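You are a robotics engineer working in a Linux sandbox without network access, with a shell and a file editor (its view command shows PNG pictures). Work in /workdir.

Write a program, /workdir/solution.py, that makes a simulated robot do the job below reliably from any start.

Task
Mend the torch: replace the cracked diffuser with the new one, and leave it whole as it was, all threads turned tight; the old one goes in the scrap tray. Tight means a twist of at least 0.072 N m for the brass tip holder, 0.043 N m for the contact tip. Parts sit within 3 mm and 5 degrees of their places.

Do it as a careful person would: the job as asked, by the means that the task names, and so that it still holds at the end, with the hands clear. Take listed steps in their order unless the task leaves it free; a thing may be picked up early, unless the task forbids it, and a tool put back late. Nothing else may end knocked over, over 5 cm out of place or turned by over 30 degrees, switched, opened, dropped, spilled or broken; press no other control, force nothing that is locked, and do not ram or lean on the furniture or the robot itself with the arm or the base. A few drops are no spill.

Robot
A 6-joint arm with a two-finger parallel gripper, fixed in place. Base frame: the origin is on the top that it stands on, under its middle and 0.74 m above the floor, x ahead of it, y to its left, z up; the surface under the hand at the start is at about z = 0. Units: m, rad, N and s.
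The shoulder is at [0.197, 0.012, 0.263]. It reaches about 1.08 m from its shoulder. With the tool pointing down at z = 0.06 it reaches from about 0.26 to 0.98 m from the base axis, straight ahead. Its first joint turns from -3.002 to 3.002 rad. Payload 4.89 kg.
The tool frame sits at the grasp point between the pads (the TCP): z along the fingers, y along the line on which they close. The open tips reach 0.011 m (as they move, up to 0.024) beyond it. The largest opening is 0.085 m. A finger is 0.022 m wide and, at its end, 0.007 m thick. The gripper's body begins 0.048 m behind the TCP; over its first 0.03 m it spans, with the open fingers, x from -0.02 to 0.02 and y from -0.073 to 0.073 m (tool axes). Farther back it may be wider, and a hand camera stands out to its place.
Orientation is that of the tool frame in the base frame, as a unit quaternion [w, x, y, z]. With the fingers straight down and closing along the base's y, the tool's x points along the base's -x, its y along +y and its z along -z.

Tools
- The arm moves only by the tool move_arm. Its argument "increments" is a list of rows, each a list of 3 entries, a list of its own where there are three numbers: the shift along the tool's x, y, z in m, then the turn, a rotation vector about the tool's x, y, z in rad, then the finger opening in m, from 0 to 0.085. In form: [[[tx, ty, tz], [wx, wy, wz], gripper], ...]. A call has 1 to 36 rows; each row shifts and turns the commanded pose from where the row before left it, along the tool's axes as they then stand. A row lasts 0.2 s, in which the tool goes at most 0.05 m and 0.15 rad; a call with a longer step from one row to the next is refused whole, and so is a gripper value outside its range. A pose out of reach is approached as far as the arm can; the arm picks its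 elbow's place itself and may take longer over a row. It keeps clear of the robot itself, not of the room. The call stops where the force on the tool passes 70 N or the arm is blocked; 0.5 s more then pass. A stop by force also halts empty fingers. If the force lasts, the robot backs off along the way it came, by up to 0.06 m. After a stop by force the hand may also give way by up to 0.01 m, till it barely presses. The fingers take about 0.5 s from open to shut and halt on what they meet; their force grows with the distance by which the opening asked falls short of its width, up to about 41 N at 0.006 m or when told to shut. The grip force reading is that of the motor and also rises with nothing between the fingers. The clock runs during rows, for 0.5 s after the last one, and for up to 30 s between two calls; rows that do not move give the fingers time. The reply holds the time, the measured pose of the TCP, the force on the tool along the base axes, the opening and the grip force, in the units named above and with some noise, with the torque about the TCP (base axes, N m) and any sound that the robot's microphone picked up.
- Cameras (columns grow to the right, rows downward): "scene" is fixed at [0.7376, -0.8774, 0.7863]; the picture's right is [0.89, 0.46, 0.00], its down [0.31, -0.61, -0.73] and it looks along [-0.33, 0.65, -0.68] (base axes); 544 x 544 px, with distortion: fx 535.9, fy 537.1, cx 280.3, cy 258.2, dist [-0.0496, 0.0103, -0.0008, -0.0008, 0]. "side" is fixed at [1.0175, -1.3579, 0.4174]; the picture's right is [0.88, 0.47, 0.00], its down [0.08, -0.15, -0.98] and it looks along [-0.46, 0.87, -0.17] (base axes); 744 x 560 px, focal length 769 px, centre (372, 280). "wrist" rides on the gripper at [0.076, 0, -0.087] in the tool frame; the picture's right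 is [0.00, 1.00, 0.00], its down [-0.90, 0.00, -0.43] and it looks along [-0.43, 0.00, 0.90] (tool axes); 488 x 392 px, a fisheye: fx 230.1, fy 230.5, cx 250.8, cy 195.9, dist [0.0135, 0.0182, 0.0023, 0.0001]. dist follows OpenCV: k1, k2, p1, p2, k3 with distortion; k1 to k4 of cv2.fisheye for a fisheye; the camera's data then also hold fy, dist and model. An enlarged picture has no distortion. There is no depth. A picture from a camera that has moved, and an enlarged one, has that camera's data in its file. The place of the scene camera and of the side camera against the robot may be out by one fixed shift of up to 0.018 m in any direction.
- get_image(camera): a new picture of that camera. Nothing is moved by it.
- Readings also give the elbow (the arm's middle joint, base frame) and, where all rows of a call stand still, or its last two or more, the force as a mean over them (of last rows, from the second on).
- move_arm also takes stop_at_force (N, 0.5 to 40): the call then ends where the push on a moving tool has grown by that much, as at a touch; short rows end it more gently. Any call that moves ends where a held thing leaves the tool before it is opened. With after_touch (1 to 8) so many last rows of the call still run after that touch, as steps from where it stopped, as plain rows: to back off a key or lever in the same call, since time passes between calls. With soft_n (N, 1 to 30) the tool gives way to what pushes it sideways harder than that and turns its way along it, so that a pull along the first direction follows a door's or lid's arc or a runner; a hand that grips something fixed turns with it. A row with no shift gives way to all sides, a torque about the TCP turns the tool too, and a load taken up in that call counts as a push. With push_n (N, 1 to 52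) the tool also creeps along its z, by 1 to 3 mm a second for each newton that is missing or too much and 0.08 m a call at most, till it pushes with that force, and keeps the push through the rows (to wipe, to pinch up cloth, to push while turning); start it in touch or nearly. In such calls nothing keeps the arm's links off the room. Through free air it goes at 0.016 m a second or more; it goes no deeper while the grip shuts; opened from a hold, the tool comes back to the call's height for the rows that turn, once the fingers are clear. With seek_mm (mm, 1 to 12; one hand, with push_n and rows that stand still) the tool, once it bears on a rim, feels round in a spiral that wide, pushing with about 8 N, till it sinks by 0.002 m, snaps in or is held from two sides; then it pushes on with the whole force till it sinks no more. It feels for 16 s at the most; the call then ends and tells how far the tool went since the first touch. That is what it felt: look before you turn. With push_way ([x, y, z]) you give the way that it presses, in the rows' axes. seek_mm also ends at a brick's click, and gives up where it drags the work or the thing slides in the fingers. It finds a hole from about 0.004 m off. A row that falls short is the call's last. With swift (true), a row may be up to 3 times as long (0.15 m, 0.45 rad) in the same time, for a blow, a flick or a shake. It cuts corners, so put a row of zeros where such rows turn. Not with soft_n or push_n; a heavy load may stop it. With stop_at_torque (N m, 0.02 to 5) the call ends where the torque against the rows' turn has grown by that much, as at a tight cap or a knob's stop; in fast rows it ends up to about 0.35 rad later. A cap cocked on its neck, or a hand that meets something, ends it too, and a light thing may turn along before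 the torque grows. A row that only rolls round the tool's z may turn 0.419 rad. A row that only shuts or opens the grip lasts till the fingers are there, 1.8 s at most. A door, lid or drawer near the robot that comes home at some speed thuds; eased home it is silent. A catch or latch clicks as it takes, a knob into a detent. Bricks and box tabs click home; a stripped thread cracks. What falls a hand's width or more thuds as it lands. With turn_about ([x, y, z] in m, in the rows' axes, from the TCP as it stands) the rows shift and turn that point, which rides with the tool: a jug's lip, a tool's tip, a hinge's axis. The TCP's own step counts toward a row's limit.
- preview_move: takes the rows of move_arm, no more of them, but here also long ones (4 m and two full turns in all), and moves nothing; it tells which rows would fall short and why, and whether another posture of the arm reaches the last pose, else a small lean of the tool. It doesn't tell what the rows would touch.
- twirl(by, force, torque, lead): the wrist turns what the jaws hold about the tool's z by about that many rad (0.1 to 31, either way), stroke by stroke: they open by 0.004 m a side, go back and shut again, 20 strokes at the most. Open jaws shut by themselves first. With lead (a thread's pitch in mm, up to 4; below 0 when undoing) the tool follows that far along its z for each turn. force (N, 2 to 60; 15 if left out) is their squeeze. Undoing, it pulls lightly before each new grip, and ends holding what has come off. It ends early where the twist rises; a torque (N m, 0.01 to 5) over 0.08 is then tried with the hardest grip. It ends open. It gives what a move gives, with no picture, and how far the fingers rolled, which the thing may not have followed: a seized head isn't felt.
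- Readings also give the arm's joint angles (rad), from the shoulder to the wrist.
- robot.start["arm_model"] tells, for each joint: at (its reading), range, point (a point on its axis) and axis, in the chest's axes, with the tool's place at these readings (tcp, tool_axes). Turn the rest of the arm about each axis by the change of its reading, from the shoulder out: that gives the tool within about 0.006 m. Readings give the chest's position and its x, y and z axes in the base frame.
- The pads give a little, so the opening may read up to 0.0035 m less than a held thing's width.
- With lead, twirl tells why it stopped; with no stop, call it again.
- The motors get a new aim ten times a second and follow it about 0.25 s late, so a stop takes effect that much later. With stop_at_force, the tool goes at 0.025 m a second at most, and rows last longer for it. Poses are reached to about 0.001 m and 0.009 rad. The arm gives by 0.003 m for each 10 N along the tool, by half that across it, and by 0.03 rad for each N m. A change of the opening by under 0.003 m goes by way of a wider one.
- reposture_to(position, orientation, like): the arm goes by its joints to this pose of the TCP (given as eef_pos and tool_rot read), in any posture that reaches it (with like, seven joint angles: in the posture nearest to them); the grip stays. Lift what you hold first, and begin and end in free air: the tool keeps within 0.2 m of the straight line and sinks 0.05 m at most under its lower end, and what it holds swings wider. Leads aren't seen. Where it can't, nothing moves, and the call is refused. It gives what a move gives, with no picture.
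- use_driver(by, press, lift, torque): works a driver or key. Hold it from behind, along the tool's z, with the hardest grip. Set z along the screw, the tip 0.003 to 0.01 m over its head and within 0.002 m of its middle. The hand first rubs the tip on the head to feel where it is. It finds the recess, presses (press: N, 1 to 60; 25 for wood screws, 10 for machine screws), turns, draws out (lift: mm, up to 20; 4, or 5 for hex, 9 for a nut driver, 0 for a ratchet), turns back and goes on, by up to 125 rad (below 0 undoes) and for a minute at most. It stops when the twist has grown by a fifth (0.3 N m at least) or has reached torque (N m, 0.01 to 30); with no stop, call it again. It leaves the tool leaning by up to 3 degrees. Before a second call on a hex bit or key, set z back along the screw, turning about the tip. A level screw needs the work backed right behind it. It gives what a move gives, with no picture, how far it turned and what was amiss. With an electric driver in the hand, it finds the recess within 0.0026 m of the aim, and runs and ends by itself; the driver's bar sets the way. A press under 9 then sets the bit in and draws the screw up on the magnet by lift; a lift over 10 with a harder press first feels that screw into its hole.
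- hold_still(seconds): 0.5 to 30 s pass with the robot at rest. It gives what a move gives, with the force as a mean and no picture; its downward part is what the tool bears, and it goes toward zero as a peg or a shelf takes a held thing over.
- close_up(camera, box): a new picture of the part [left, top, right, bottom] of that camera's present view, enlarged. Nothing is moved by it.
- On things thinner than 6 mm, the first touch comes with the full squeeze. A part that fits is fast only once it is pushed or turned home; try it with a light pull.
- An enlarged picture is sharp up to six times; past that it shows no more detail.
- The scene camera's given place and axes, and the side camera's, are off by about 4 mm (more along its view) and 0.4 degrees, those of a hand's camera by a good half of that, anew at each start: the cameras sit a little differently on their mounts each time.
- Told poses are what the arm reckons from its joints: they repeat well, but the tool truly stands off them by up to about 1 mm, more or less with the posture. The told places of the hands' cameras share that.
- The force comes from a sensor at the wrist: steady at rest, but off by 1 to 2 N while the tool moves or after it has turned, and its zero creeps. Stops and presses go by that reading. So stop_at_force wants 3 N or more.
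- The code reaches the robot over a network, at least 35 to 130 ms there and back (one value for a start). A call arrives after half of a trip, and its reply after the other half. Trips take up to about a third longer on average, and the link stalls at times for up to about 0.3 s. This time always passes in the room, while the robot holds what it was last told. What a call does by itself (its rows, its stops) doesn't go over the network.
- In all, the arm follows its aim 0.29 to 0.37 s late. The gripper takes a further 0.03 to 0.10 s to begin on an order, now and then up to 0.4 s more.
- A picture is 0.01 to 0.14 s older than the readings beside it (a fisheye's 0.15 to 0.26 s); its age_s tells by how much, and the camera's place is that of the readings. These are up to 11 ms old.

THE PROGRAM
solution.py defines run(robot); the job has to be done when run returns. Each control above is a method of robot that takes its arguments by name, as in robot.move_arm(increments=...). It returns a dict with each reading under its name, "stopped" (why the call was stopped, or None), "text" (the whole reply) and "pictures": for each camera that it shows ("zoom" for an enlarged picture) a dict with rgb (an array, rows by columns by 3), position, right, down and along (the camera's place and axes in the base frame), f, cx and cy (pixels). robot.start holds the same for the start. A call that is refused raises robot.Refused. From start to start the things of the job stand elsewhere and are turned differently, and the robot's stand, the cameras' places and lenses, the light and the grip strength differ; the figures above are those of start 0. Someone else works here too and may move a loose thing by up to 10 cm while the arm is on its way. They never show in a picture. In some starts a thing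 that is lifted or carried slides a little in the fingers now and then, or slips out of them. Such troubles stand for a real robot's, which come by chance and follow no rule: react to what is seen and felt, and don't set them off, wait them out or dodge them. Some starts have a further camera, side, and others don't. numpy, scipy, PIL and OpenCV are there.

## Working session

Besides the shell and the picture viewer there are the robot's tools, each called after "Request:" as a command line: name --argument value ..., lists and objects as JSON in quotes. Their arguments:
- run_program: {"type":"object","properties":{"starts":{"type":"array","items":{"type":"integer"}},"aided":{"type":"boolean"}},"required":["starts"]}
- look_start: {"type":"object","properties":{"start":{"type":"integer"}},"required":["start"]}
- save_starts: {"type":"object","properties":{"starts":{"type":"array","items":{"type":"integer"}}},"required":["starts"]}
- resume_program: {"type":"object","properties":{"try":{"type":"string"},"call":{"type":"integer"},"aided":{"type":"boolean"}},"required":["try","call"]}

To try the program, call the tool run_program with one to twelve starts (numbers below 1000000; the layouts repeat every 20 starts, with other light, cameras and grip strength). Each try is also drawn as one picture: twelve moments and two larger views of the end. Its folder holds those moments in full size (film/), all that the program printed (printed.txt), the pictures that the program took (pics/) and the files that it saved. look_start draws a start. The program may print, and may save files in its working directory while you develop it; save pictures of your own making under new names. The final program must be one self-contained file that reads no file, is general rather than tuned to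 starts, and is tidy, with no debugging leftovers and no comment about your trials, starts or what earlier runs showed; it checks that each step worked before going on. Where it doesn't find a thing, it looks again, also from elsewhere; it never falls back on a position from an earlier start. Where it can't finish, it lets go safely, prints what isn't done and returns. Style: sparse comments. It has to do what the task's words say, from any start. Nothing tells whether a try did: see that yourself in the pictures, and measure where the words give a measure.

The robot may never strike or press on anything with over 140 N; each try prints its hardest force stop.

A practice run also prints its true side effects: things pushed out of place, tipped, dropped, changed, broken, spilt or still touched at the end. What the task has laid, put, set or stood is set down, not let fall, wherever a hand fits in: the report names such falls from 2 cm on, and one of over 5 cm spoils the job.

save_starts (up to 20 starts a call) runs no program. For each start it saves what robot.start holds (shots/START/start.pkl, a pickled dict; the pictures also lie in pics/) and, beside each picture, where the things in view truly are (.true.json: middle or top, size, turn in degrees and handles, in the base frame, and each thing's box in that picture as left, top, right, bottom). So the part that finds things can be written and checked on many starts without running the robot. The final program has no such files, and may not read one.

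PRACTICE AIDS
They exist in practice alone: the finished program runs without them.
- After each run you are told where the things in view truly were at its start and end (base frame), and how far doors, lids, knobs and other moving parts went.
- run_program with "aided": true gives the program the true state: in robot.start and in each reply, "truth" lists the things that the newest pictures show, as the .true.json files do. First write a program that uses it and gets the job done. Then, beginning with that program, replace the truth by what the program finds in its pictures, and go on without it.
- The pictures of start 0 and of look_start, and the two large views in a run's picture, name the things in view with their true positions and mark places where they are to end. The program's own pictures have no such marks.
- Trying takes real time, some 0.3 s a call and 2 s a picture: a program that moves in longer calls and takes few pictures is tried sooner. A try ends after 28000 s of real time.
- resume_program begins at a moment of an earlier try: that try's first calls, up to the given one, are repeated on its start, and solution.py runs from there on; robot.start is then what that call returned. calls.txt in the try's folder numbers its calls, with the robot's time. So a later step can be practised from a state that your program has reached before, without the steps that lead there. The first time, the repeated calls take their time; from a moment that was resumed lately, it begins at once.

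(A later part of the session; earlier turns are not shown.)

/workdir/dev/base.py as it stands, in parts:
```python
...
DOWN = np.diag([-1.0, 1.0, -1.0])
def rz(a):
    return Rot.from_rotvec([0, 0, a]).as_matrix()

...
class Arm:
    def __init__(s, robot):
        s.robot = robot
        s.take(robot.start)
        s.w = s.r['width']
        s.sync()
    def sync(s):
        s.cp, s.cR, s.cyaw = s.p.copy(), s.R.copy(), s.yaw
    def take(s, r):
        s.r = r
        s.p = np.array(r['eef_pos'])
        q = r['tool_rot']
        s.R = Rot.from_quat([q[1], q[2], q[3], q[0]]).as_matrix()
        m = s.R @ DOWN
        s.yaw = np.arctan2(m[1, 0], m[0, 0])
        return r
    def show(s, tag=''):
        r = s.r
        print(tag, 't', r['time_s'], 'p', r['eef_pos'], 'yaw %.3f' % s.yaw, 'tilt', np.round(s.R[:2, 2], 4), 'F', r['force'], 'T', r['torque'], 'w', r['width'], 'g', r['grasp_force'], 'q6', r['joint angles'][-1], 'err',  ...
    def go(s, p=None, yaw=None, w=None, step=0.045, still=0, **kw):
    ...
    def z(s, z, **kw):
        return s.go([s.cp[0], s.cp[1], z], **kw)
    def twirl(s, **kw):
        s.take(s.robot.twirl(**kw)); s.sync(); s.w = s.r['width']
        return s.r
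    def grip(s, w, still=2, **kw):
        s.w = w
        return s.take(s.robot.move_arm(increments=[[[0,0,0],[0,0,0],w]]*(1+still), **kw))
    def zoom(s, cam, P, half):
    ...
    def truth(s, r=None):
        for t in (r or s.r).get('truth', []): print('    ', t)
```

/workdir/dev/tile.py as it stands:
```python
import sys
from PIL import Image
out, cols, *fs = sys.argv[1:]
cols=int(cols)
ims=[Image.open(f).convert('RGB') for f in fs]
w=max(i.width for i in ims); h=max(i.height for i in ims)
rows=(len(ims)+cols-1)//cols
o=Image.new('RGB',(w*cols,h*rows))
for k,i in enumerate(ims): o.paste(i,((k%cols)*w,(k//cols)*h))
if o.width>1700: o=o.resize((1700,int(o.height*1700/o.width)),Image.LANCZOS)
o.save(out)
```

```bash
cd /workdir; grep -v "^  " runs/004_start0/printed.txt | cut -c1-220; tail -3 runs/004_start0/calls.txt; python3 dev/tile.py /tmp/t.png 2 $(ls runs/004_start0/pics/*zoom.png)
```

```text
above t 2.1 p [0.4001, -0.3998, 0.2998] yaw 0.801 tilt [ 0.0045 -0.0003] F [-1.1, -2.8, 2.2] T [0.36, -0.17, -0.02] w 0.0 g 33.0 q6 -1.925 err [ 0.1  0.2 -0.2] stop None | []
low t 4.7 p [0.4001, -0.3996, 0.0402] yaw 0.801 tilt [ 0.0008 -0.0018] F [-0.7, -2.8, 2.5] T [0.37, -0.1, -0.01] w 0.0 g 32.3 q6 -1.925 err [0.1 0.4 0.2] stop None | ['mean force: [-0.47, -3.07, 1.98]']
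table t 6.5 p [0.4002, -0.3997, 0.024] yaw 0.801 tilt [ 0.0008 -0.0018] F [0.2, 0.6, 0.4] T [-0.06, 0.04, 0.01] w 0.0 g 33.5 q6 -1.925 err [0. 0. 0.] stop stopped in row 1: the force on the tool changed by as much as was
table t 8.1 p [0.4002, -0.3997, 0.024] yaw 0.801 tilt [ 0.0008 -0.0018] F [0.2, 0.6, -0.4] T [-0.09, 0.03, 0.01] w 0.0 g 33.1 q6 -1.925 err [0. 0. 0.] stop None | ['mean force: [0.11, 0.63, 0.05]']
up5 t 9.7 p [0.3999, -0.3997, 0.029] yaw 0.801 tilt [ 0.0008 -0.0018] F [-0.1, 1.0, -0.9] T [-0.15, -0.03, -0.01] w 0.0 g 32.9 q6 -1.925 err [-0.3  0.   0. ] stop None | ['mean force: [-0.17, 0.79, -0.76]']
up t 11.5 p [0.4001, -0.3997, 0.2496] yaw 0.801 tilt [ 0.0008 -0.0018] F [-0.3, -0.4, -0.9] T [0.06, -0.05, -0.01] w 0.0495 g 0.2 q6 -1.925 err [-0.1  0.  -0.4] stop None | []
above t 13.1 p [0.4844, -0.2508, 0.2496] yaw 0.801 tilt [ 0.0008 -0.0018] F [0.0, 0.5, -0.5] T [-0.06, -0.01, 0.0] w 0.0495 g 0.0 q6 -1.609 err [-0.1  0.2 -0.4] stop None | []
down t 14.8 p [0.4842, -0.2506, 0.1604] yaw 0.801 tilt [0. 0.] F [-0.4, 0.3, -0.3] T [-0.05, -0.05, 0.0] w 0.0495 g 0.0 q6 -1.609 err [-0.3  0.4  0.4] stop None | ['mean force: [0.29, -0.33, -0.74]']
grip t 16.4 p [0.4844, -0.251, 0.1607] yaw 0.801 tilt [-0.0008  0.0018] F [-1.2, 1.2, 2.4] T [-0.04, -0.05, -0.02] w 0.0277 g 40.3 q6 -1.611 err [-0.1  0.   0.7] stop None | ['mean force: [-0.82, 0.86, 1.87]']
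pull t 18.2 p [0.4845, -0.2507, 0.1849] yaw 0.801 tilt [-0.0008  0.0018] F [0.2, 0.4, -2.0] T [-0.05, 0.02, -0.01] w 0.0277 g 41.0 q6 -1.611 err [ 0.   0.3 -0.1] stop None | ['heard: pop']
up t 19.6 p [0.4845, -0.2511, 0.2748] yaw 0.801 tilt [-0.0008  0.0018] F [0.0, 0.3, -2.5] T [-0.04, 0.0, -0.03] w 0.0277 g 40.2 q6 -1.611 err [ 0.  -0.1 -0.2] stop None | []
 t 21.2 p [0.3299, -0.2495, 0.2746] yaw 0.801 tilt [-0.0008  0.0018] F [0.0, 0.8, -2.0] T [-0.12, 0.0, 0.0] w 0.0277 g 40.2 q6 -1.92 err [-0.1  0.5 -0.4] stop None | []
 t 23.0 p [0.3301, -0.2501, 0.0802] yaw 0.801 tilt [0. 0.] F [-0.1, -0.2, -0.7] T [0.01, -0.03, 0.01] w 0.0277 g 40.1 q6 -1.92 err [ 0.1 -0.1  0.2] stop None | []
set t 24.4 p [0.3298, -0.2502, 0.0708] yaw 0.801 tilt [-0.0008  0.0018] F [0.4, 0.6, 0.5] T [-0.09, 0.06, -0.01] w 0.0277 g 40.3 q6 -1.92 err [0. 0. 0.] stop stopped in row 1: the force on the tool changed by as much as 
 t 26.0 p [0.3298, -0.2502, 0.0708] yaw 0.801 tilt [-0.0008  0.0018] F [0.3, 0.3, -0.3] T [-0.04, 0.05, -0.01] w 0.0277 g 40.1 q6 -1.92 err [0. 0. 0.] stop None | ['mean force: [0.45, 0.45, -0.21]']
open t 27.6 p [0.3298, -0.2502, 0.0708] yaw 0.801 tilt [-0.0008  0.0018] F [0.4, 0.3, -0.6] T [-0.04, 0.04, 0.0] w 0.0495 g 0.0 q6 -1.92 err [0. 0. 0.] stop None | ['mean force: [0.49, 0.48, -0.44]']
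 t 29.2 p [0.3299, -0.2495, 0.2501] yaw 0.801 tilt [ 0.0008 -0.0018] F [0.2, 0.1, -1.4] T [-0.01, 0.03, -0.02] w 0.0495 g 0.1 q6 -1.92 err [0.1 0.7 0.1] stop None | []
above t 30.8 p [0.4847, -0.251, 0.2504] yaw 0.801 tilt [-0.0045  0.0003] F [-0.8, 0.0, -0.4] T [0.0, -0.11, -0.02] w 0.0398 g 0.0 q6 -1.609 err [0.2 0.  0.4] stop None | []
down t 32.6 p [0.4849, -0.2506, 0.1631] yaw 0.801 tilt [0. 0.] F [-0.1, -0.4, -0.3] T [0.06, 0.0, -0.01] w 0.0398 g 0.0 q6 -1.609 err [0.4 0.4 0.1] stop None | ['mean force: [0.61, -0.41, -0.8]']
grip guard t 34.2 p [0.4849, -0.2506, 0.1631] yaw 0.801 tilt [0. 0.] F [-0.3, -0.3, -0.5] T [0.09, 0.01, -0.01] w 0.0215 g 41.0 q6 -1.609 err [0.4 0.4 0.1] stop None | ['mean force: [-0.18, -0.04, -0.58]']
up t 36.4 p [0.4849, -0.2507, 0.2257] yaw 0.801 tilt [0. 0.] F [-0.3, 0.6, -0.8] T [-0.09, -0.05, -0.03] w 0.0215 g 40.8 q6 -1.609 err [0.4 0.3 0.7] stop None | []
 t 38.3 p [0.3604, -0.3402, 0.2249] yaw 0.801 tilt [0. 0.] F [0.2, 0.4, -0.9] T [-0.04, 0.05, -0.02] w 0.0215 g 40.7 q6 -1.948 err [ 0.4 -0.2 -0.1] stop None | []
 t 40.1 p [0.3606, -0.3398, 0.041] yaw 0.801 tilt [0. 0.] F [0.1, 0.2, 0.2] T [-0.01, 0.03, -0.02] w 0.0215 g 40.7 q6 -1.948 err [0.6 0.2 1. ] stop None | []
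set t 41.6 p [0.3605, -0.3399, 0.0302] yaw 0.801 tilt [0. 0.] F [0.0, -0.6, -0.5] T [0.06, -0.01, 0.01] w 0.0215 g 40.9 q6 -1.948 err [0. 0. 0.] stop stopped in row 1: the force on the tool changed by as much as was aske
open t 43.2 p [0.3605, -0.3399, 0.0302] yaw 0.801 tilt [0. 0.] F [0.2, -0.7, -1.3] T [0.11, 0.02, 0.0] w 0.041 g 0.1 q6 -1.948 err [0. 0. 0.] stop None | ['mean force: [0.12, -0.64, -1.21]']
 t 45.0 p [0.3607, -0.3395, 0.2192] yaw 0.801 tilt [ 0.0008 -0.0018] F [-0.1, -0.5, -1.4] T [0.07, -0.02, 0.0] w 0.041 g 0.0 q6 -1.948 err [ 0.2  0.4 -0.8] stop None | []
above t 46.6 p [0.4848, -0.2507, 0.2201] yaw 0.801 tilt [-0.0037 -0.0016] F [-0.3, -0.7, -1.1] T [0.1, -0.06, -0.01] w 0.0296 g 0.0 q6 -1.607 err [0.3 0.3 0.1] stop None | []
31 46.6 s move_arm
32 46.8 s close_up
33 46.9 s get_image
```

View /tmp/t.png

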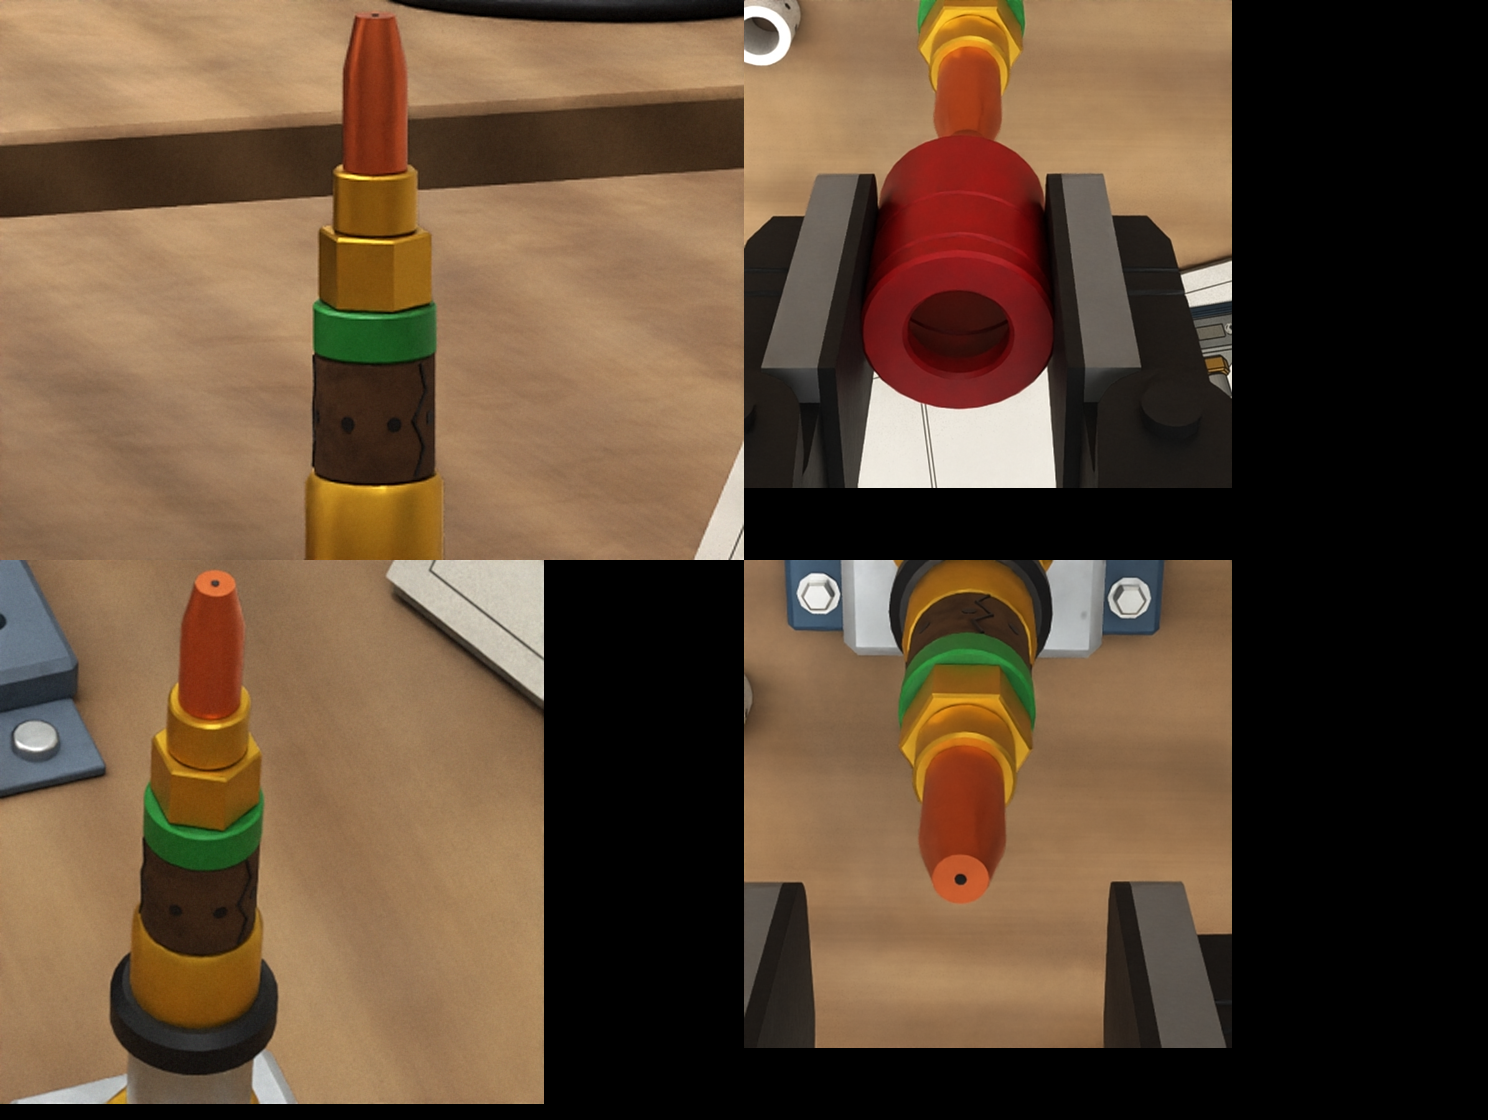

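```bash
cd /workdir/dev; sed -i "s/'stop', r\['stopped'\], '|'/'stop', bool(r['stopped']), '|'/" base.py; cat > e3.py <<'EOF'
def run(robot):
    a = Arm(robot)
    x, y = 0.4845, -0.2510
    a.cp = np.array([x, y, 0.22]); a.cyaw = 0.8; a.cR = rz(0.8) @ DOWN
    a.go([x, y, 0.22], yaw=0.785-0.524, w=0.03); a.show('above')
    a.z(0.159, still=3); a.show('down')
    a.grip(0.0); a.show('grip')
    for i in range(5):
        a.go(yaw=a.cyaw+0.03, still=3); a.show('roll')
    for i in range(6):
        a.go(yaw=a.cyaw+0.5, still=3); a.show('roll')
    r = robot.get_image(camera='side'); a.truth(r)
    a.zoom('side', [x,y,0.15], 0.045)
    a.twirl(by=-12, force=20, lead=-1.25); a.show('twirl')
    r = robot.get_image(camera='side'); a.truth(r)
    a.zoom('side', [x,y,0.15], 0.045)
    a.twirl(by=-20, force=20, lead=-1.25); a.show('twirl')
    r = robot.get_image(camera='side'); a.truth(r)
    a.zoom('side', [x,y,0.15], 0.045)
EOF
cat base.py e3.py > ../solution.py
```

```text
(no output)
```

Request:
resume_program --try "004_start0" --call 31 --aided true

```text
start 0: the program crashed; ended at 70 s after 15 calls; force stops 0; side effects: th holder is still touched; picture: runs/005_start0/film.png
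truly, at the start (base frame, m): diffuser middle [0.567, -0.261, 0.01], turned -96.0 degrees; copper nozzle middle [0.484, -0.251, 0.135], turned -45.0 degrees; scrap top [0.607, -0.409, 0.004], turned -128.0 degrees
truly, at the end (base frame, m): diffuser middle [0.567, -0.261, 0.01], turned -96.0 degrees; insulator ring middle [0.484, -0.251, 0.129], turned -45.0 degrees; spatter guard middle [0.36, -0.34, 0.013], turned -45.0 degrees; brass tip holder middle [0.484, -0.251, 0.144], turned 70.0 degrees; contact tip middle [0.484, -0.251, 0.164], turned 70.0 degrees; copper nozzle middle [0.33, -0.25, 0.046], turned -45.0 degrees; cracked diffuser middle [0.484, -0.251, 0.115], turned -45.0 degrees; scrap top [0.607, -0.409, 0.004], turned -128.0 degrees; scrap tray middle [0.607, -0.409, 0.014], turned -128.0 degrees; leaflet middle [0.668, -0.05, 0.133], turned -25.0 degrees
25 -0.003 ] F [-11.8, -5.9, 4.1] T [0.51, -0.25, -0.04] w 0.0183 g 40.1 q6 -3.063 err [-0.1  0.3  0.6] stop False | ['out of reach, approached as far as the arm can: row 1 (row 1: joint 6 at its end (1 is at the shoulder); short by 0.001 m and 0.122 rad)']
roll t 69.8 p [0.4844, -0.2506, 0.1595] yaw 2.262 tilt [-0.0114 -0.0101] F [-9.2, -9.4, 3.7] T [0.56, -0.17, -0.04] w 0.0183 g 41.2 q6 -3.063 err [-0.1  0.4  0.5] stop False | ['out of reach, approached as far as the arm can: row 1 (row 1: joint 6 at its end (1 is at the shoulder); short by 0.001 m and 0.122 rad)']
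     {'name': 'diffuser', 'centre': [0.567, -0.261, 0.01], 'size': [0.02, 0.02, 0.02], 'yaw': -96.0, 'tilt': 0, 'foot_top_z': [0.0, 0.02]}
     {'name': 'insulator ring', 'centre': [0.484, -0.251, 0.129], 'size': [0.02, 0.02, 0.008], 'yaw': -45.0, 'tilt': 0, 'foot_top_z': [0.125, 0.133]}
     {'name': 'spatter guard', 'centre': [0.36, -0.34, 0.013], 'size': [0.022, 0.022, 0.026], 'yaw': -45.0, 'tilt': 0, 'foot_top_z': [0.0, 0.026]}
     {'name': 'brass tip holder', 'centre': [0.484, -0.251, 0.144], 'size': [0.016, 0.018, 0.022], 'yaw': 70.0, 'tilt': 0, 'foot_top_z': [0.133, 0.155]}
     {'name': 'contact tip', 'centre': [0.484, -0.251, 0.164], 'size': [0.01, 0.01, 0.032], 'yaw': 70.0, 'tilt': 0, 'foot_top_z': [0.148, 0.18]}
     {'name': 'copper nozzle', 'centre': [0.33, -0.25, 0.046], 'size': [0.028, 0.028, 0.092], 'yaw': -45.0, 'tilt': 0, 'foot_top_z': [0.0, 0.092]}
     {'name': 'cracked diffuser', 'centre': [0.484, -0.251, 0.115], 'size': [0.02, 0.02, 0.02], 'yaw': -45.0, 'tilt': 0, 'foot_top_z': [0.105, 0.125]}
     {'name': 'scrap', 'top': [0.607, -0.409, 0.004], 'size': [0.114, 0.084], 'yaw': -128.0}
     {'name': 'scrap tray', 'centre': [0.607, -0.409, 0.014], 'size': [0.12, 0.09, 0.028], 'yaw': -128.0, 'tilt': 0, 'foot_top_z': [0.0, 0.028]}
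     {'name': 'leaflet', 'centre': [0.668, -0.05, 0.133], 'size': [0.42, 0.193, 0.265], 'yaw': -25.0, 'tilt': 0, 'foot_top_z': [0.0, 0.265]}
Traceback (most recent call last):
  File "solution.py", line 97, in run
    a.zoom('side', [x,y,0.15], 0.045)
    ~~~~~~^^^^^^^^^^^^^^^^^^^^^^^^^^^
  File "solution.py", line 75, in zoom
    pic = dict(s.robot.start['pictures'][cam])
               ~~~~~~~~~~~~~~~~~~~~~~~~~^^^^^
KeyError: 'side'
```

```bash
cd /workdir; grep -v "^  " runs/005_start0/printed.txt | cut -c1-220; tail -3 runs/005_start0/calls.txt
```

```text
above t 48.2 p [0.4845, -0.2508, 0.22] yaw 0.257 tilt [0. 0.] F [0.5, 1.0, -1.6] T [-0.13, 0.08, 0.02] w 0.0296 g 0.0 q6 -1.065 err [0.  0.2 0. ] stop False | []
down t 50.0 p [0.4845, -0.251, 0.1591] yaw 0.259 tilt [0. 0.] F [0.4, 1.1, -1.2] T [-0.13, 0.08, 0.03] w 0.0296 g 0.1 q6 -1.066 err [0.  0.  0.1] stop False | ['mean force: [0.81, 0.95, -1.5]']
grip t 51.6 p [0.4846, -0.2509, 0.1593] yaw 0.259 tilt [0. 0.] F [0.5, 1.0, -0.3] T [-0.08, 0.08, 0.02] w 0.0183 g 40.9 q6 -1.066 err [0.1 0.1 0.3] stop False | ['mean force: [0.51, 1.36, -0.47]']
roll t 53.3 p [0.4846, -0.2509, 0.1593] yaw 0.289 tilt [0. 0.] F [0.6, 0.6, -1.1] T [-0.05, 0.1, -0.02] w 0.0183 g 40.7 q6 -1.098 err [0.1 0.1 0.3] stop False | ['mean force: [0.63, 0.87, -1.21]']
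roll t 54.9 p [0.4846, -0.2509, 0.1593] yaw 0.321 tilt [0. 0.] F [0.6, 0.9, -1.3] T [-0.12, 0.07, -0.01] w 0.0183 g 40.5 q6 -1.131 err [0.1 0.1 0.3] stop False | ['mean force: [0.48, 0.95, -1.28]']
roll t 56.5 p [0.4846, -0.2509, 0.1593] yaw 0.348 tilt [0. 0.] F [1.0, 0.9, -1.2] T [-0.1, 0.15, -0.01] w 0.0183 g 40.9 q6 -1.157 err [0.1 0.1 0.3] stop False | ['mean force: [0.67, 0.84, -1.12]']
roll t 58.1 p [0.4845, -0.2509, 0.1593] yaw 0.380 tilt [0. 0.] F [1.1, 0.9, -1.4] T [-0.13, 0.15, 0.0] w 0.0183 g 40.3 q6 -1.189 err [0.  0.1 0.3] stop False | ['mean force: [0.8, 0.8, -1.37]']
roll t 59.7 p [0.4845, -0.2509, 0.1593] yaw 0.407 tilt [0. 0.] F [0.2, 0.3, -0.5] T [-0.02, 0.02, 0.0] w 0.0183 g 40.8 q6 -1.215 err [0.  0.1 0.3] stop False | ['mean force: [0.25, 0.37, -0.81]']
roll t 61.9 p [0.4845, -0.2508, 0.1594] yaw 0.911 tilt [0. 0.] F [0.1, -0.7, 0.3] T [0.09, 0.03, 0.0] w 0.0183 g 41.0 q6 -1.719 err [0.  0.2 0.4] stop False | ['mean force: [-0.07, -0.51, 0.19]']
roll t 64.1 p [0.4843, -0.2507, 0.1595] yaw 1.415 tilt [0. 0.] F [-1.5, -1.8, 3.1] T [0.31, -0.1, -0.02] w 0.0183 g 40.9 q6 -2.222 err [-0.2  0.3  0.5] stop False | ['mean force: [-1.49, -1.72, 3.22]']
roll t 66.3 p [0.4842, -0.2508, 0.1596] yaw 1.913 tilt [-0.0016  0.0012] F [-3.6, 0.1, 4.4] T [0.43, -0.11, -0.04] w 0.0183 g 40.9 q6 -2.723 err [-0.3  0.2  0.6] stop False | ['mean force: [-3.51, 0.24, 4.39]']
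roll t 67.9 p [0.4843, -0.2507, 0.1596] yaw 2.259 tilt [-0.0098 -0.002 ] F [-8.3, -4.4, 3.6] T [0.48, -0.27, -0.05] w 0.0183 g 40.9 q6 -3.065 err [-0.2  0.3  0.6] stop False | ['out of reach, approached as far as the arm
roll t 68.9 p [0.4844, -0.2507, 0.1596] yaw 2.259 tilt [-0.0125 -0.003 ] F [-11.8, -5.9, 4.1] T [0.51, -0.25, -0.04] w 0.0183 g 40.1 q6 -3.063 err [-0.1  0.3  0.6] stop False | ['out of reach, approached as far as the ar
roll t 69.8 p [0.4844, -0.2506, 0.1595] yaw 2.262 tilt [-0.0114 -0.0101] F [-9.2, -9.4, 3.7] T [0.56, -0.17, -0.04] w 0.0183 g 41.2 q6 -3.063 err [-0.1  0.4  0.5] stop False | ['out of reach, approached as far as the arm
Traceback (most recent call last):
KeyError: 'side'
44 68.9 s move_arm
45 69.8 s move_arm
46 70.0 s get_image
```

```bash
cd /workdir/dev; python3 - <<'EOF'
s=open('base.py').read()
s=s.replace("pic = dict(s.robot.start['pictures'][cam])","""if cam not in s.cams: s.cams[cam] = s.robot.get_image(camera=cam)['pictures'][cam]
        pic = dict(s.cams[cam])""").replace("        s.sync()\n    def sync","        s.sync(); s.cams = dict(robot.start.get('pictures', {}))\n    def sync",1)
s=s.replace("for t in (r or s.r).get('truth', []): print('    ', t)","""for t in (r or s.r).get('truth', []):
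            if t['name'] not in ('leaflet','scrap','scrap tray'): print('    ', t['name'], t['centre'], t['yaw'], t['tilt'], t['foot_top_z'])""")
open('base.py','w').write(s)
EOF
cat > e3.py <<'EOF'
def run(robot):
    a = Arm(robot)
    x, y = 0.4845, -0.2510
    a.cp = np.array([x, y, 0.22]); a.cyaw = 0.8; a.cR = rz(0.8) @ DOWN
    a.go([x, y, 0.22], yaw=0.785, w=0.03); a.show('above')
    a.z(0.159, still=3); a.show('down')
    a.grip(0.0); a.show('grip')
    for k in range(4):
        a.twirl(by=-9, force=20, lead=-1.25); a.show('twirl')
        r = robot.get_image(camera='side'); a.truth(r)
        a.zoom('side', [x,y,0.15], 0.045)
        if a.r['width'] < 0.02: break
    a.z(0.20, step=0.01, w=0); a.show('up')
    a.zoom('side', [x,y,0.15], 0.045)
    a.zoom('wrist', [x,y,0.17], 0.03)
    r = robot.get_image(camera='side'); a.truth(r)
EOF
cat base.py e3.py > ../solution.py
```

```text
(no output)
```

Request:
resume_program --try "004_start0" --call 31 --aided true

```text
start 0: the program ran to its end; ended at 208 s after 21 calls; force stops 0; side effects: th holder is still touched; picture: runs/006_start0/film.png
truly, at the start (base frame, m): diffuser middle [0.567, -0.261, 0.01], turned -96.0 degrees; copper nozzle middle [0.484, -0.251, 0.135], turned -45.0 degrees; scrap top [0.607, -0.409, 0.004], turned -128.0 degrees
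truly, at the end (base frame, m): diffuser middle [0.567, -0.261, 0.01], turned -96.0 degrees; insulator ring middle [0.484, -0.251, 0.129], turned -45.0 degrees; spatter guard middle [0.36, -0.34, 0.013], turned -45.0 degrees; brass tip holder middle [0.484, -0.25, 0.186], turned -168.0 degrees; contact tip middle [0.484, -0.25, 0.206], turned -168.0 degrees; copper nozzle middle [0.33, -0.25, 0.046], turned -45.0 degrees; cracked diffuser middle [0.484, -0.251, 0.115], turned -45.0 degrees; scrap top [0.607, -0.409, 0.004], turned -128.0 degrees; scrap tray middle [0.607, -0.409, 0.014], turned -128.0 degrees; leaflet middle [0.668, -0.05, 0.133], turned -25.0 degrees
3]', 'fingers rolled: -9.006', 'strokes: 4']
     diffuser [0.567, -0.261, 0.01] -96.0 0 [0.0, 0.02]
     insulator ring [0.484, -0.251, 0.129] -45.0 0 [0.125, 0.133]
     spatter guard [0.36, -0.34, 0.013] -45.0 0 [0.0, 0.026]
     brass tip holder [0.484, -0.251, 0.148] -94.0 0 [0.137, 0.159]
     contact tip [0.484, -0.251, 0.168] -94.0 0 [0.152, 0.184]
     copper nozzle [0.33, -0.25, 0.046] -45.0 0 [0.0, 0.092]
     cracked diffuser [0.484, -0.251, 0.115] -45.0 0 [0.105, 0.125]
twirl t 196.4 p [0.4839, -0.2507, 0.163] yaw -0.495 tilt [ 0.017  -0.0064] F [1.0, 2.9, -3.3] T [-0.35, 0.14, 0.04] w 0.0254 g 0.0 q6 -0.318 err [0. 0. 0.] stop False | ['mean force: [1.02, 3.14, -3.36]', 'fingers rolled: -9.006', 'strokes: 5']
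     diffuser [0.567, -0.261, 0.01] -96.0 0 [0.0, 0.02]
     insulator ring [0.484, -0.251, 0.129] -45.0 0 [0.125, 0.133]
     spatter guard [0.36, -0.34, 0.013] -45.0 0 [0.0, 0.026]
     brass tip holder [0.485, -0.251, 0.149] 62.0 0 [0.138, 0.16]
     contact tip [0.485, -0.251, 0.169] 62.0 0 [0.153, 0.185]
     copper nozzle [0.33, -0.25, 0.046] -45.0 0 [0.0, 0.092]
     cracked diffuser [0.484, -0.251, 0.115] -45.0 0 [0.105, 0.125]
twirl t 205.5 p [0.4841, -0.2505, 0.1683] yaw 1.775 tilt [ 0.0193 -0.008 ] F [-0.8, -3.0, -0.6] T [0.38, -0.13, -0.01] w 0.016 g 40.4 q6 -2.59 err [0. 0. 0.] stop True | ['fingers rolled: -2.269', 'strokes: 2', 'stopped: it has come off its thread and is still held']
     diffuser [0.567, -0.261, 0.01] -96.0 0 [0.0, 0.02]
     insulator ring [0.484, -0.251, 0.129] -45.0 0 [0.125, 0.133]
     spatter guard [0.36, -0.34, 0.013] -45.0 0 [0.0, 0.026]
     brass tip holder [0.484, -0.25, 0.154] -168.0 2 [0.143, 0.165]
     contact tip [0.484, -0.25, 0.174] -168.0 2 [0.158, 0.19]
     copper nozzle [0.33, -0.25, 0.046] -45.0 0 [0.0, 0.092]
     cracked diffuser [0.484, -0.251, 0.115] -45.0 0 [0.105, 0.125]
up t 207.3 p [0.4841, -0.2504, 0.2007] yaw 1.775 tilt [-0.0028 -0.0003] F [-1.0, -3.4, -0.5] T [0.44, -0.15, -0.04] w 0.016 g 41.0 q6 -2.583 err [0.  0.1 0.7] stop False | []
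     diffuser [0.567, -0.261, 0.01] -96.0 0 [0.0, 0.02]
     insulator ring [0.484, -0.251, 0.129] -45.0 0 [0.125, 0.133]
     spatter guard [0.36, -0.34, 0.013] -45.0 0 [0.0, 0.026]
     brass tip holder [0.484, -0.25, 0.186] -168.0 1 [0.175, 0.198]
     contact tip [0.484, -0.25, 0.207] -168.0 1 [0.19, 0.223]
     copper nozzle [0.33, -0.25, 0.046] -45.0 0 [0.0, 0.092]
     cracked diffuser [0.484, -0.251, 0.115] -45.0 0 [0.105, 0.125]
```

```bash
cd /workdir; d=$(ls -d runs/* | tail -1); cat $d/printed.txt | cut -c1-520; tail -3 $d/calls.txt;  python3 dev/tile.py /tmp/t.png 3 $(ls $d/pics/*zoom.png | tail -6)
```

```text
above t 47.6 p [0.4844, -0.2509, 0.2201] yaw 0.784 tilt [0. 0.] F [-0.4, -0.3, -1.0] T [0.02, -0.04, 0.02] w 0.0296 g 0.0 q6 -1.592 err [-0.1  0.1  0.1] stop False | []
down t 49.4 p [0.4844, -0.251, 0.1587] yaw 0.784 tilt [0. 0.] F [-0.7, -0.6, -1.3] T [0.08, -0.09, 0.01] w 0.0296 g 0.0 q6 -1.592 err [-0.1  0.  -0.3] stop False | ['mean force: [-0.08, -0.54, -1.48]']
grip t 51.0 p [0.4844, -0.2509, 0.1589] yaw 0.784 tilt [0. 0.] F [-0.6, 0.1, -0.5] T [0.04, 0.01, 0.0] w 0.016 g 40.9 q6 -1.592 err [-0.1  0.1 -0.1] stop False | ['mean force: [-0.67, 0.02, -0.49]']
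twirl t 97.5 p [0.4838, -0.2509, 0.1602] yaw 0.364 tilt [ 0.0047 -0.0032] F [0.1, 0.7, -2.2] T [-0.07, 0.03, 0.01] w 0.0254 g 0.0 q6 -1.175 err [0. 0. 0.] stop False | ['mean force: [-0.22, 0.77, -2.03]', 'fingers rolled: -9.006', 'strokes: 4']
     diffuser [0.567, -0.261, 0.01] -96.0 0 [0.0, 0.02]
     insulator ring [0.484, -0.251, 0.129] -45.0 0 [0.125, 0.133]
     spatter guard [0.36, -0.34, 0.013] -45.0 0 [0.0, 0.026]
     brass tip holder [0.484, -0.251, 0.146] 111.0 0 [0.135, 0.157]
     contact tip [0.484, -0.251, 0.166] 111.0 0 [0.15, 0.182]
     copper nozzle [0.33, -0.25, 0.046] -45.0 0 [0.0, 0.092]
     cracked diffuser [0.484, -0.251, 0.115] -45.0 0 [0.105, 0.125]
twirl t 145.1 p [0.4844, -0.2508, 0.1616] yaw -0.068 tilt [ 0.0139 -0.0025] F [1.0, 1.7, -2.8] T [-0.2, 0.15, 0.02] w 0.0254 g 0.1 q6 -0.744 err [0. 0. 0.] stop False | ['mean force: [1.0, 1.65, -2.83]', 'fingers rolled: -9.006', 'strokes: 4']
     diffuser [0.567, -0.261, 0.01] -96.0 0 [0.0, 0.02]
     insulator ring [0.484, -0.251, 0.129] -45.0 0 [0.125, 0.133]
     spatter guard [0.36, -0.34, 0.013] -45.0 0 [0.0, 0.026]
     brass tip holder [0.484, -0.251, 0.148] -94.0 0 [0.137, 0.159]
     contact tip [0.484, -0.251, 0.168] -94.0 0 [0.152, 0.184]
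     copper nozzle [0.33, -0.25, 0.046] -45.0 0 [0.0, 0.092]
     cracked diffuser [0.484, -0.251, 0.115] -45.0 0 [0.105, 0.125]
twirl t 196.4 p [0.4839, -0.2507, 0.163] yaw -0.495 tilt [ 0.017  -0.0064] F [1.0, 2.9, -3.3] T [-0.35, 0.14, 0.04] w 0.0254 g 0.0 q6 -0.318 err [0. 0. 0.] stop False | ['mean force: [1.02, 3.14, -3.36]', 'fingers rolled: -9.006', 'strokes: 5']
     diffuser [0.567, -0.261, 0.01] -96.0 0 [0.0, 0.02]
     insulator ring [0.484, -0.251, 0.129] -45.0 0 [0.125, 0.133]
     spatter guard [0.36, -0.34, 0.013] -45.0 0 [0.0, 0.026]
     brass tip holder [0.485, -0.251, 0.149] 62.0 0 [0.138, 0.16]
     contact tip [0.485, -0.251, 0.169] 62.0 0 [0.153, 0.185]
     copper nozzle [0.33, -0.25, 0.046] -45.0 0 [0.0, 0.092]
     cracked diffuser [0.484, -0.251, 0.115] -45.0 0 [0.105, 0.125]
twirl t 205.5 p [0.4841, -0.2505, 0.1683] yaw 1.775 tilt [ 0.0193 -0.008 ] F [-0.8, -3.0, -0.6] T [0.38, -0.13, -0.01] w 0.016 g 40.4 q6 -2.59 err [0. 0. 0.] stop True | ['fingers rolled: -2.269', 'strokes: 2', 'stopped: it has come off its thread and is still held']
     diffuser [0.567, -0.261, 0.01] -96.0 0 [0.0, 0.02]
     insulator ring [0.484, -0.251, 0.129] -45.0 0 [0.125, 0.133]
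     spatter guard [0.36, -0.34, 0.013] -45.0 0 [0.0, 0.026]
     brass tip holder [0.484, -0.25, 0.154] -168.0 2 [0.143, 0.165]
     contact tip [0.484, -0.25, 0.174] -168.0 2 [0.158, 0.19]
     copper nozzle [0.33, -0.25, 0.046] -45.0 0 [0.0, 0.092]
     cracked diffuser [0.484, -0.251, 0.115] -45.0 0 [0.105, 0.125]
up t 207.3 p [0.4841, -0.2504, 0.2007] yaw 1.775 tilt [-0.0028 -0.0003] F [-1.0, -3.4, -0.5] T [0.44, -0.15, -0.04] w 0.016 g 41.0 q6 -2.583 err [0.  0.1 0.7] stop False | []
     diffuser [0.567, -0.261, 0.01] -96.0 0 [0.0, 0.02]
     insulator ring [0.484, -0.251, 0.129] -45.0 0 [0.125, 0.133]
     spatter guard [0.36, -0.34, 0.013] -45.0 0 [0.0, 0.026]
     brass tip holder [0.484, -0.25, 0.186] -168.0 1 [0.175, 0.198]
     contact tip [0.484, -0.25, 0.207] -168.0 1 [0.19, 0.223]
     copper nozzle [0.33, -0.25, 0.046] -45.0 0 [0.0, 0.092]
     cracked diffuser [0.484, -0.251, 0.115] -45.0 0 [0.105, 0.125]
50 207.5 s get_image
51 207.7 s close_up
52 207.8 s get_image
```

View /tmp/t.png

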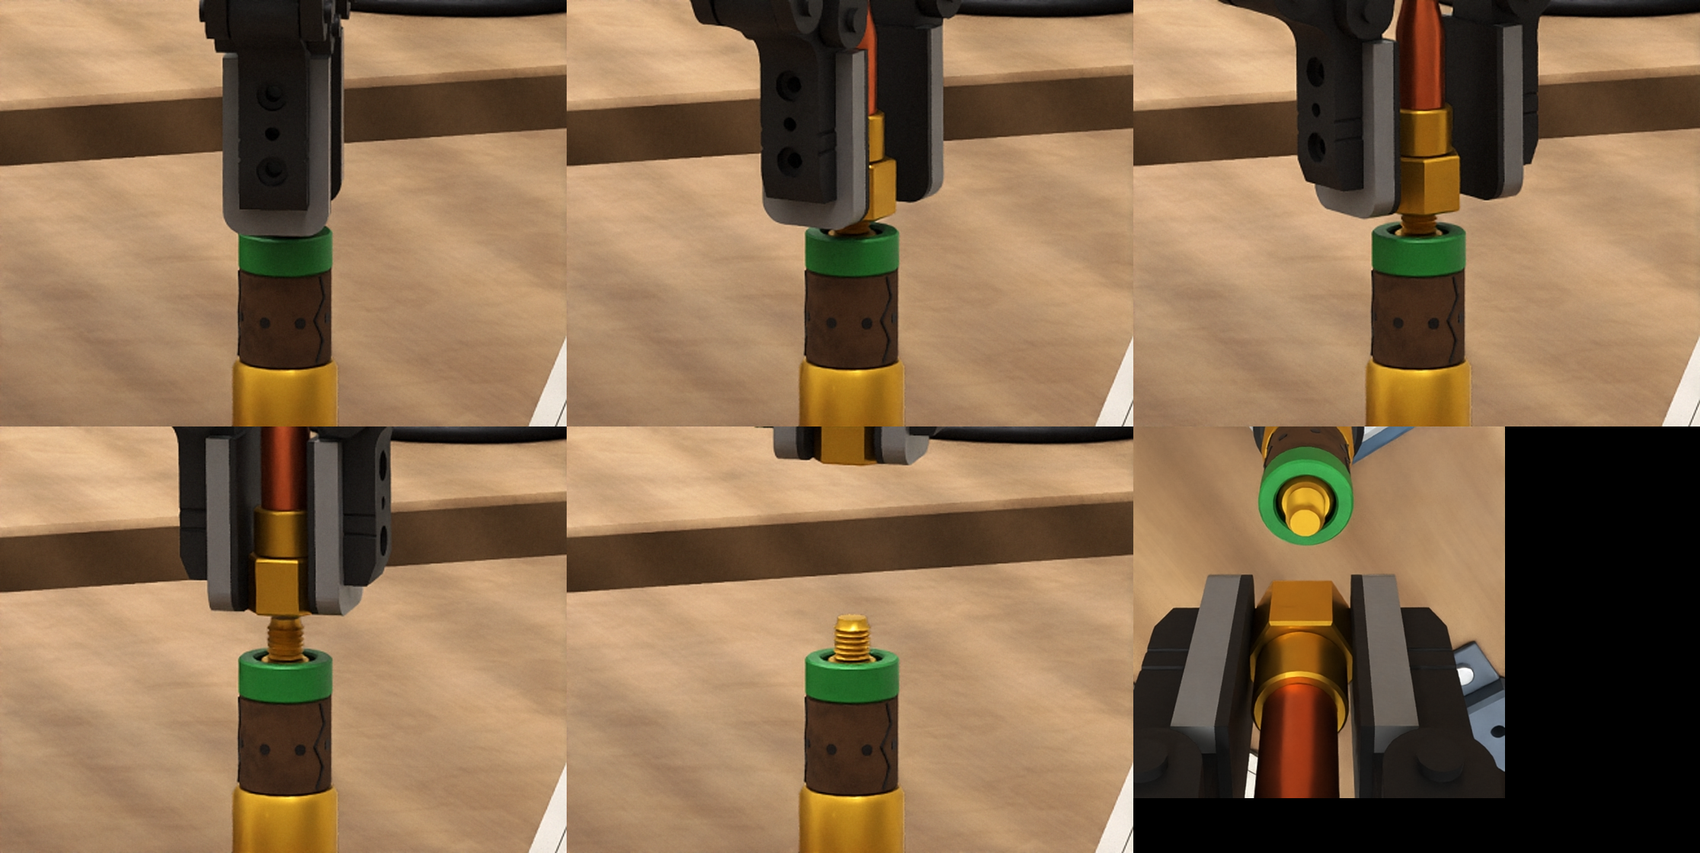

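```bash
cd /workdir/dev; cat >> base.py <<'EOF'

def twist(a, n=4):
    v = []
    for i in range(n):
        a.take(a.robot.hold_still(seconds=0.5)); v.append(a.r['torque'][2])
    return np.mean(v), np.std(v)
def extra(r):
    return [l for l in r['text'].split('\n') if l.split(':')[0] not in ('time_s','eef_pos','tool_rot','force','torque','width','grasp_force','joint angles','elbow','chest position','chest axes', 'mean force', "joints allow a turn about the tool's z of")]
EOF
cat > e4.py <<'EOF'
def run(robot):
    a = Arm(robot)
    x, y = 0.4845, -0.2510
    a.cp = np.array([x, y, 0.22]); a.cyaw = 0.8; a.cR = rz(0.8) @ DOWN
    a.go([x, y, 0.22], yaw=0.785, w=0.03); a.show('above')
    a.z(0.159, still=3); a.show('down')
    print('free', twist(a, 8)); print(a.r['text'])
    a.grip(0.0); a.show('grip')
    print('grip', twist(a, 8))
    def sweep(d, n):
        for k in range(n):
            a.go(yaw=a.cyaw+d); e = extra(a.r); t0 = a.r['torque'][2]
            print('%.3f %.4f' % (a.cyaw, a.yaw), t0, '%.3f %.3f' % twist(a, 3), a.r['width'], a.r['force'], e)
    sweep(0.01, 12)
    print('back')
    sweep(-0.02, 30)
    r = robot.get_image(camera='side'); a.truth(r)
EOF
cat base.py e4.py > ../solution.py
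```

```text
(no output)
```

Request:
resume_program --try "004_start0" --call 31 --aided true

```text
start 0: the program ran to its end; ended at 250 s after 188 calls; force stops 0; side effects: th holder is still touched; picture: runs/007_start0/film.png
truly, at the start (base frame, m): diffuser middle [0.567, -0.261, 0.01], turned -96.0 degrees; copper nozzle middle [0.484, -0.251, 0.135], turned -45.0 degrees; scrap top [0.607, -0.409, 0.004], turned -128.0 degrees
truly, at the end (base frame, m): diffuser middle [0.567, -0.261, 0.01], turned -96.0 degrees; insulator ring middle [0.484, -0.251, 0.129], turned -46.0 degrees; spatter guard middle [0.36, -0.34, 0.013], turned -45.0 degrees; brass tip holder middle [0.484, -0.251, 0.144], turned -69.0 degrees; contact tip middle [0.484, -0.251, 0.164], turned -69.0 degrees; copper nozzle middle [0.33, -0.25, 0.046], turned -45.0 degrees; cracked diffuser middle [0.484, -0.251, 0.115], turned -45.0 degrees; scrap top [0.607, -0.409, 0.004], turned -128.0 degrees; scrap tray middle [0.607, -0.409, 0.014], turned -128.0 degrees; leaflet middle [0.668, -0.05, 0.133], turned -25.0 degrees
013 0.012 0.016 [0.2, -0.8, -0.6] []
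0.865 0.8602 -0.06 -0.003 0.005 0.016 [-0.1, -0.7, -0.2] []
0.875 0.8736 -0.04 -0.003 0.005 0.016 [-0.3, -0.9, -0.5] []
0.885 0.8826 -0.05 -0.020 0.000 0.016 [-0.4, -1.2, -0.6] []
0.895 0.8906 -0.06 -0.020 0.008 0.016 [-0.3, -0.8, -0.4] []
0.905 0.9023 -0.05 -0.017 0.005 0.016 [0.2, -1.2, -0.3] []
back
0.885 0.8888 0.04 0.027 0.005 0.016 [-0.3, -1.1, -0.3] []
0.865 0.8673 0.06 0.020 0.008 0.016 [-0.1, -0.8, -0.1] []
0.845 0.8468 0.09 0.033 0.012 0.016 [-0.3, -0.9, -0.4] []
0.825 0.8253 0.1 0.040 0.008 0.016 [0.0, -1.0, -0.8] []
0.805 0.8082 0.1 0.040 0.000 0.016 [-0.4, -0.7, -0.8] []
0.785 0.7859 0.09 0.050 0.008 0.016 [-0.6, -1.4, -1.0] []
0.765 0.7688 0.11 0.037 0.012 0.016 [-0.1, -0.8, -0.7] []
0.745 0.7491 0.12 0.043 0.012 0.016 [0.0, -0.4, -1.0] []
0.725 0.7283 0.13 0.050 0.008 0.016 [-0.1, -0.7, -0.7] []
0.705 0.7131 0.17 0.063 0.012 0.016 [0.0, -0.8, -0.3] []
0.685 0.6852 0.18 0.067 0.017 0.016 [0.1, -0.6, -0.4] []
0.665 0.6707 0.16 0.060 0.008 0.016 [-0.1, -0.8, -0.4] []
0.645 0.6511 0.19 0.070 0.014 0.016 [0.5, 0.1, -0.3] []
0.625 0.6264 0.21 0.063 0.019 0.016 [0.1, -0.3, -1.2] []
0.605 0.6113 0.19 0.090 0.022 0.016 [-0.2, -0.5, -2.0] []
0.585 0.5885 0.24 0.110 0.014 0.016 [0.1, 1.3, -0.9] []
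0.565 0.5714 0.25 0.097 0.005 0.016 [-0.3, 0.9, -0.7] []
0.545 0.5530 0.29 0.117 0.012 0.016 [0.4, -0.6, -1.1] []
0.525 0.5341 0.3 0.107 0.037 0.016 [-0.3, -0.7, -1.1] []
0.505 0.5094 0.29 0.143 0.037 0.016 [-1.1, 0.3, -1.3] []
0.485 0.4953 0.29 0.150 0.014 0.016 [-0.6, 0.4, -2.0] []
0.465 0.4725 0.36 0.120 0.008 0.016 [0.8, -0.5, -1.1] []
0.445 0.4517 0.38 0.233 0.012 0.0164 [0.1, 0.4, -1.4] []
0.425 0.4376 0.34 0.187 0.045 0.0164 [0.4, 0.5, -2.0] []
0.405 0.4152 0.43 0.220 0.071 0.0164 [0.4, 0.0, -1.9] []
0.385 0.3968 0.42 0.220 0.037 0.0164 [1.1, -1.0, -2.0] []
0.365 0.3764 0.46 0.270 0.024 0.0164 [0.1, 1.8, -0.9] []
0.345 0.3560 0.49 0.260 0.073 0.0164 [0.3, -0.8, -1.6] []
0.325 0.3375 0.41 0.230 0.024 0.0164 [1.0, -0.4, -1.5] []
0.305 0.3194 0.5 0.283 0.062 0.0164 [0.5, 0.3, -1.3] []
     diffuser [0.567, -0.261, 0.01] -96.0 0 [0.0, 0.02]
     insulator ring [0.484, -0.251, 0.129] -46.0 0 [0.125, 0.133]
     spatter guard [0.36, -0.34, 0.013] -45.0 0 [0.0, 0.026]
     brass tip holder [0.484, -0.251, 0.144] -69.0 0 [0.133, 0.155]
     contact tip [0.484, -0.251, 0.164] -69.0 0 [0.148, 0.18]
     copper nozzle [0.33, -0.25, 0.046] -45.0 0 [0.0, 0.092]
     cracked diffuser [0.484, -0.251, 0.115] -45.0 0 [0.105, 0.125]
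```

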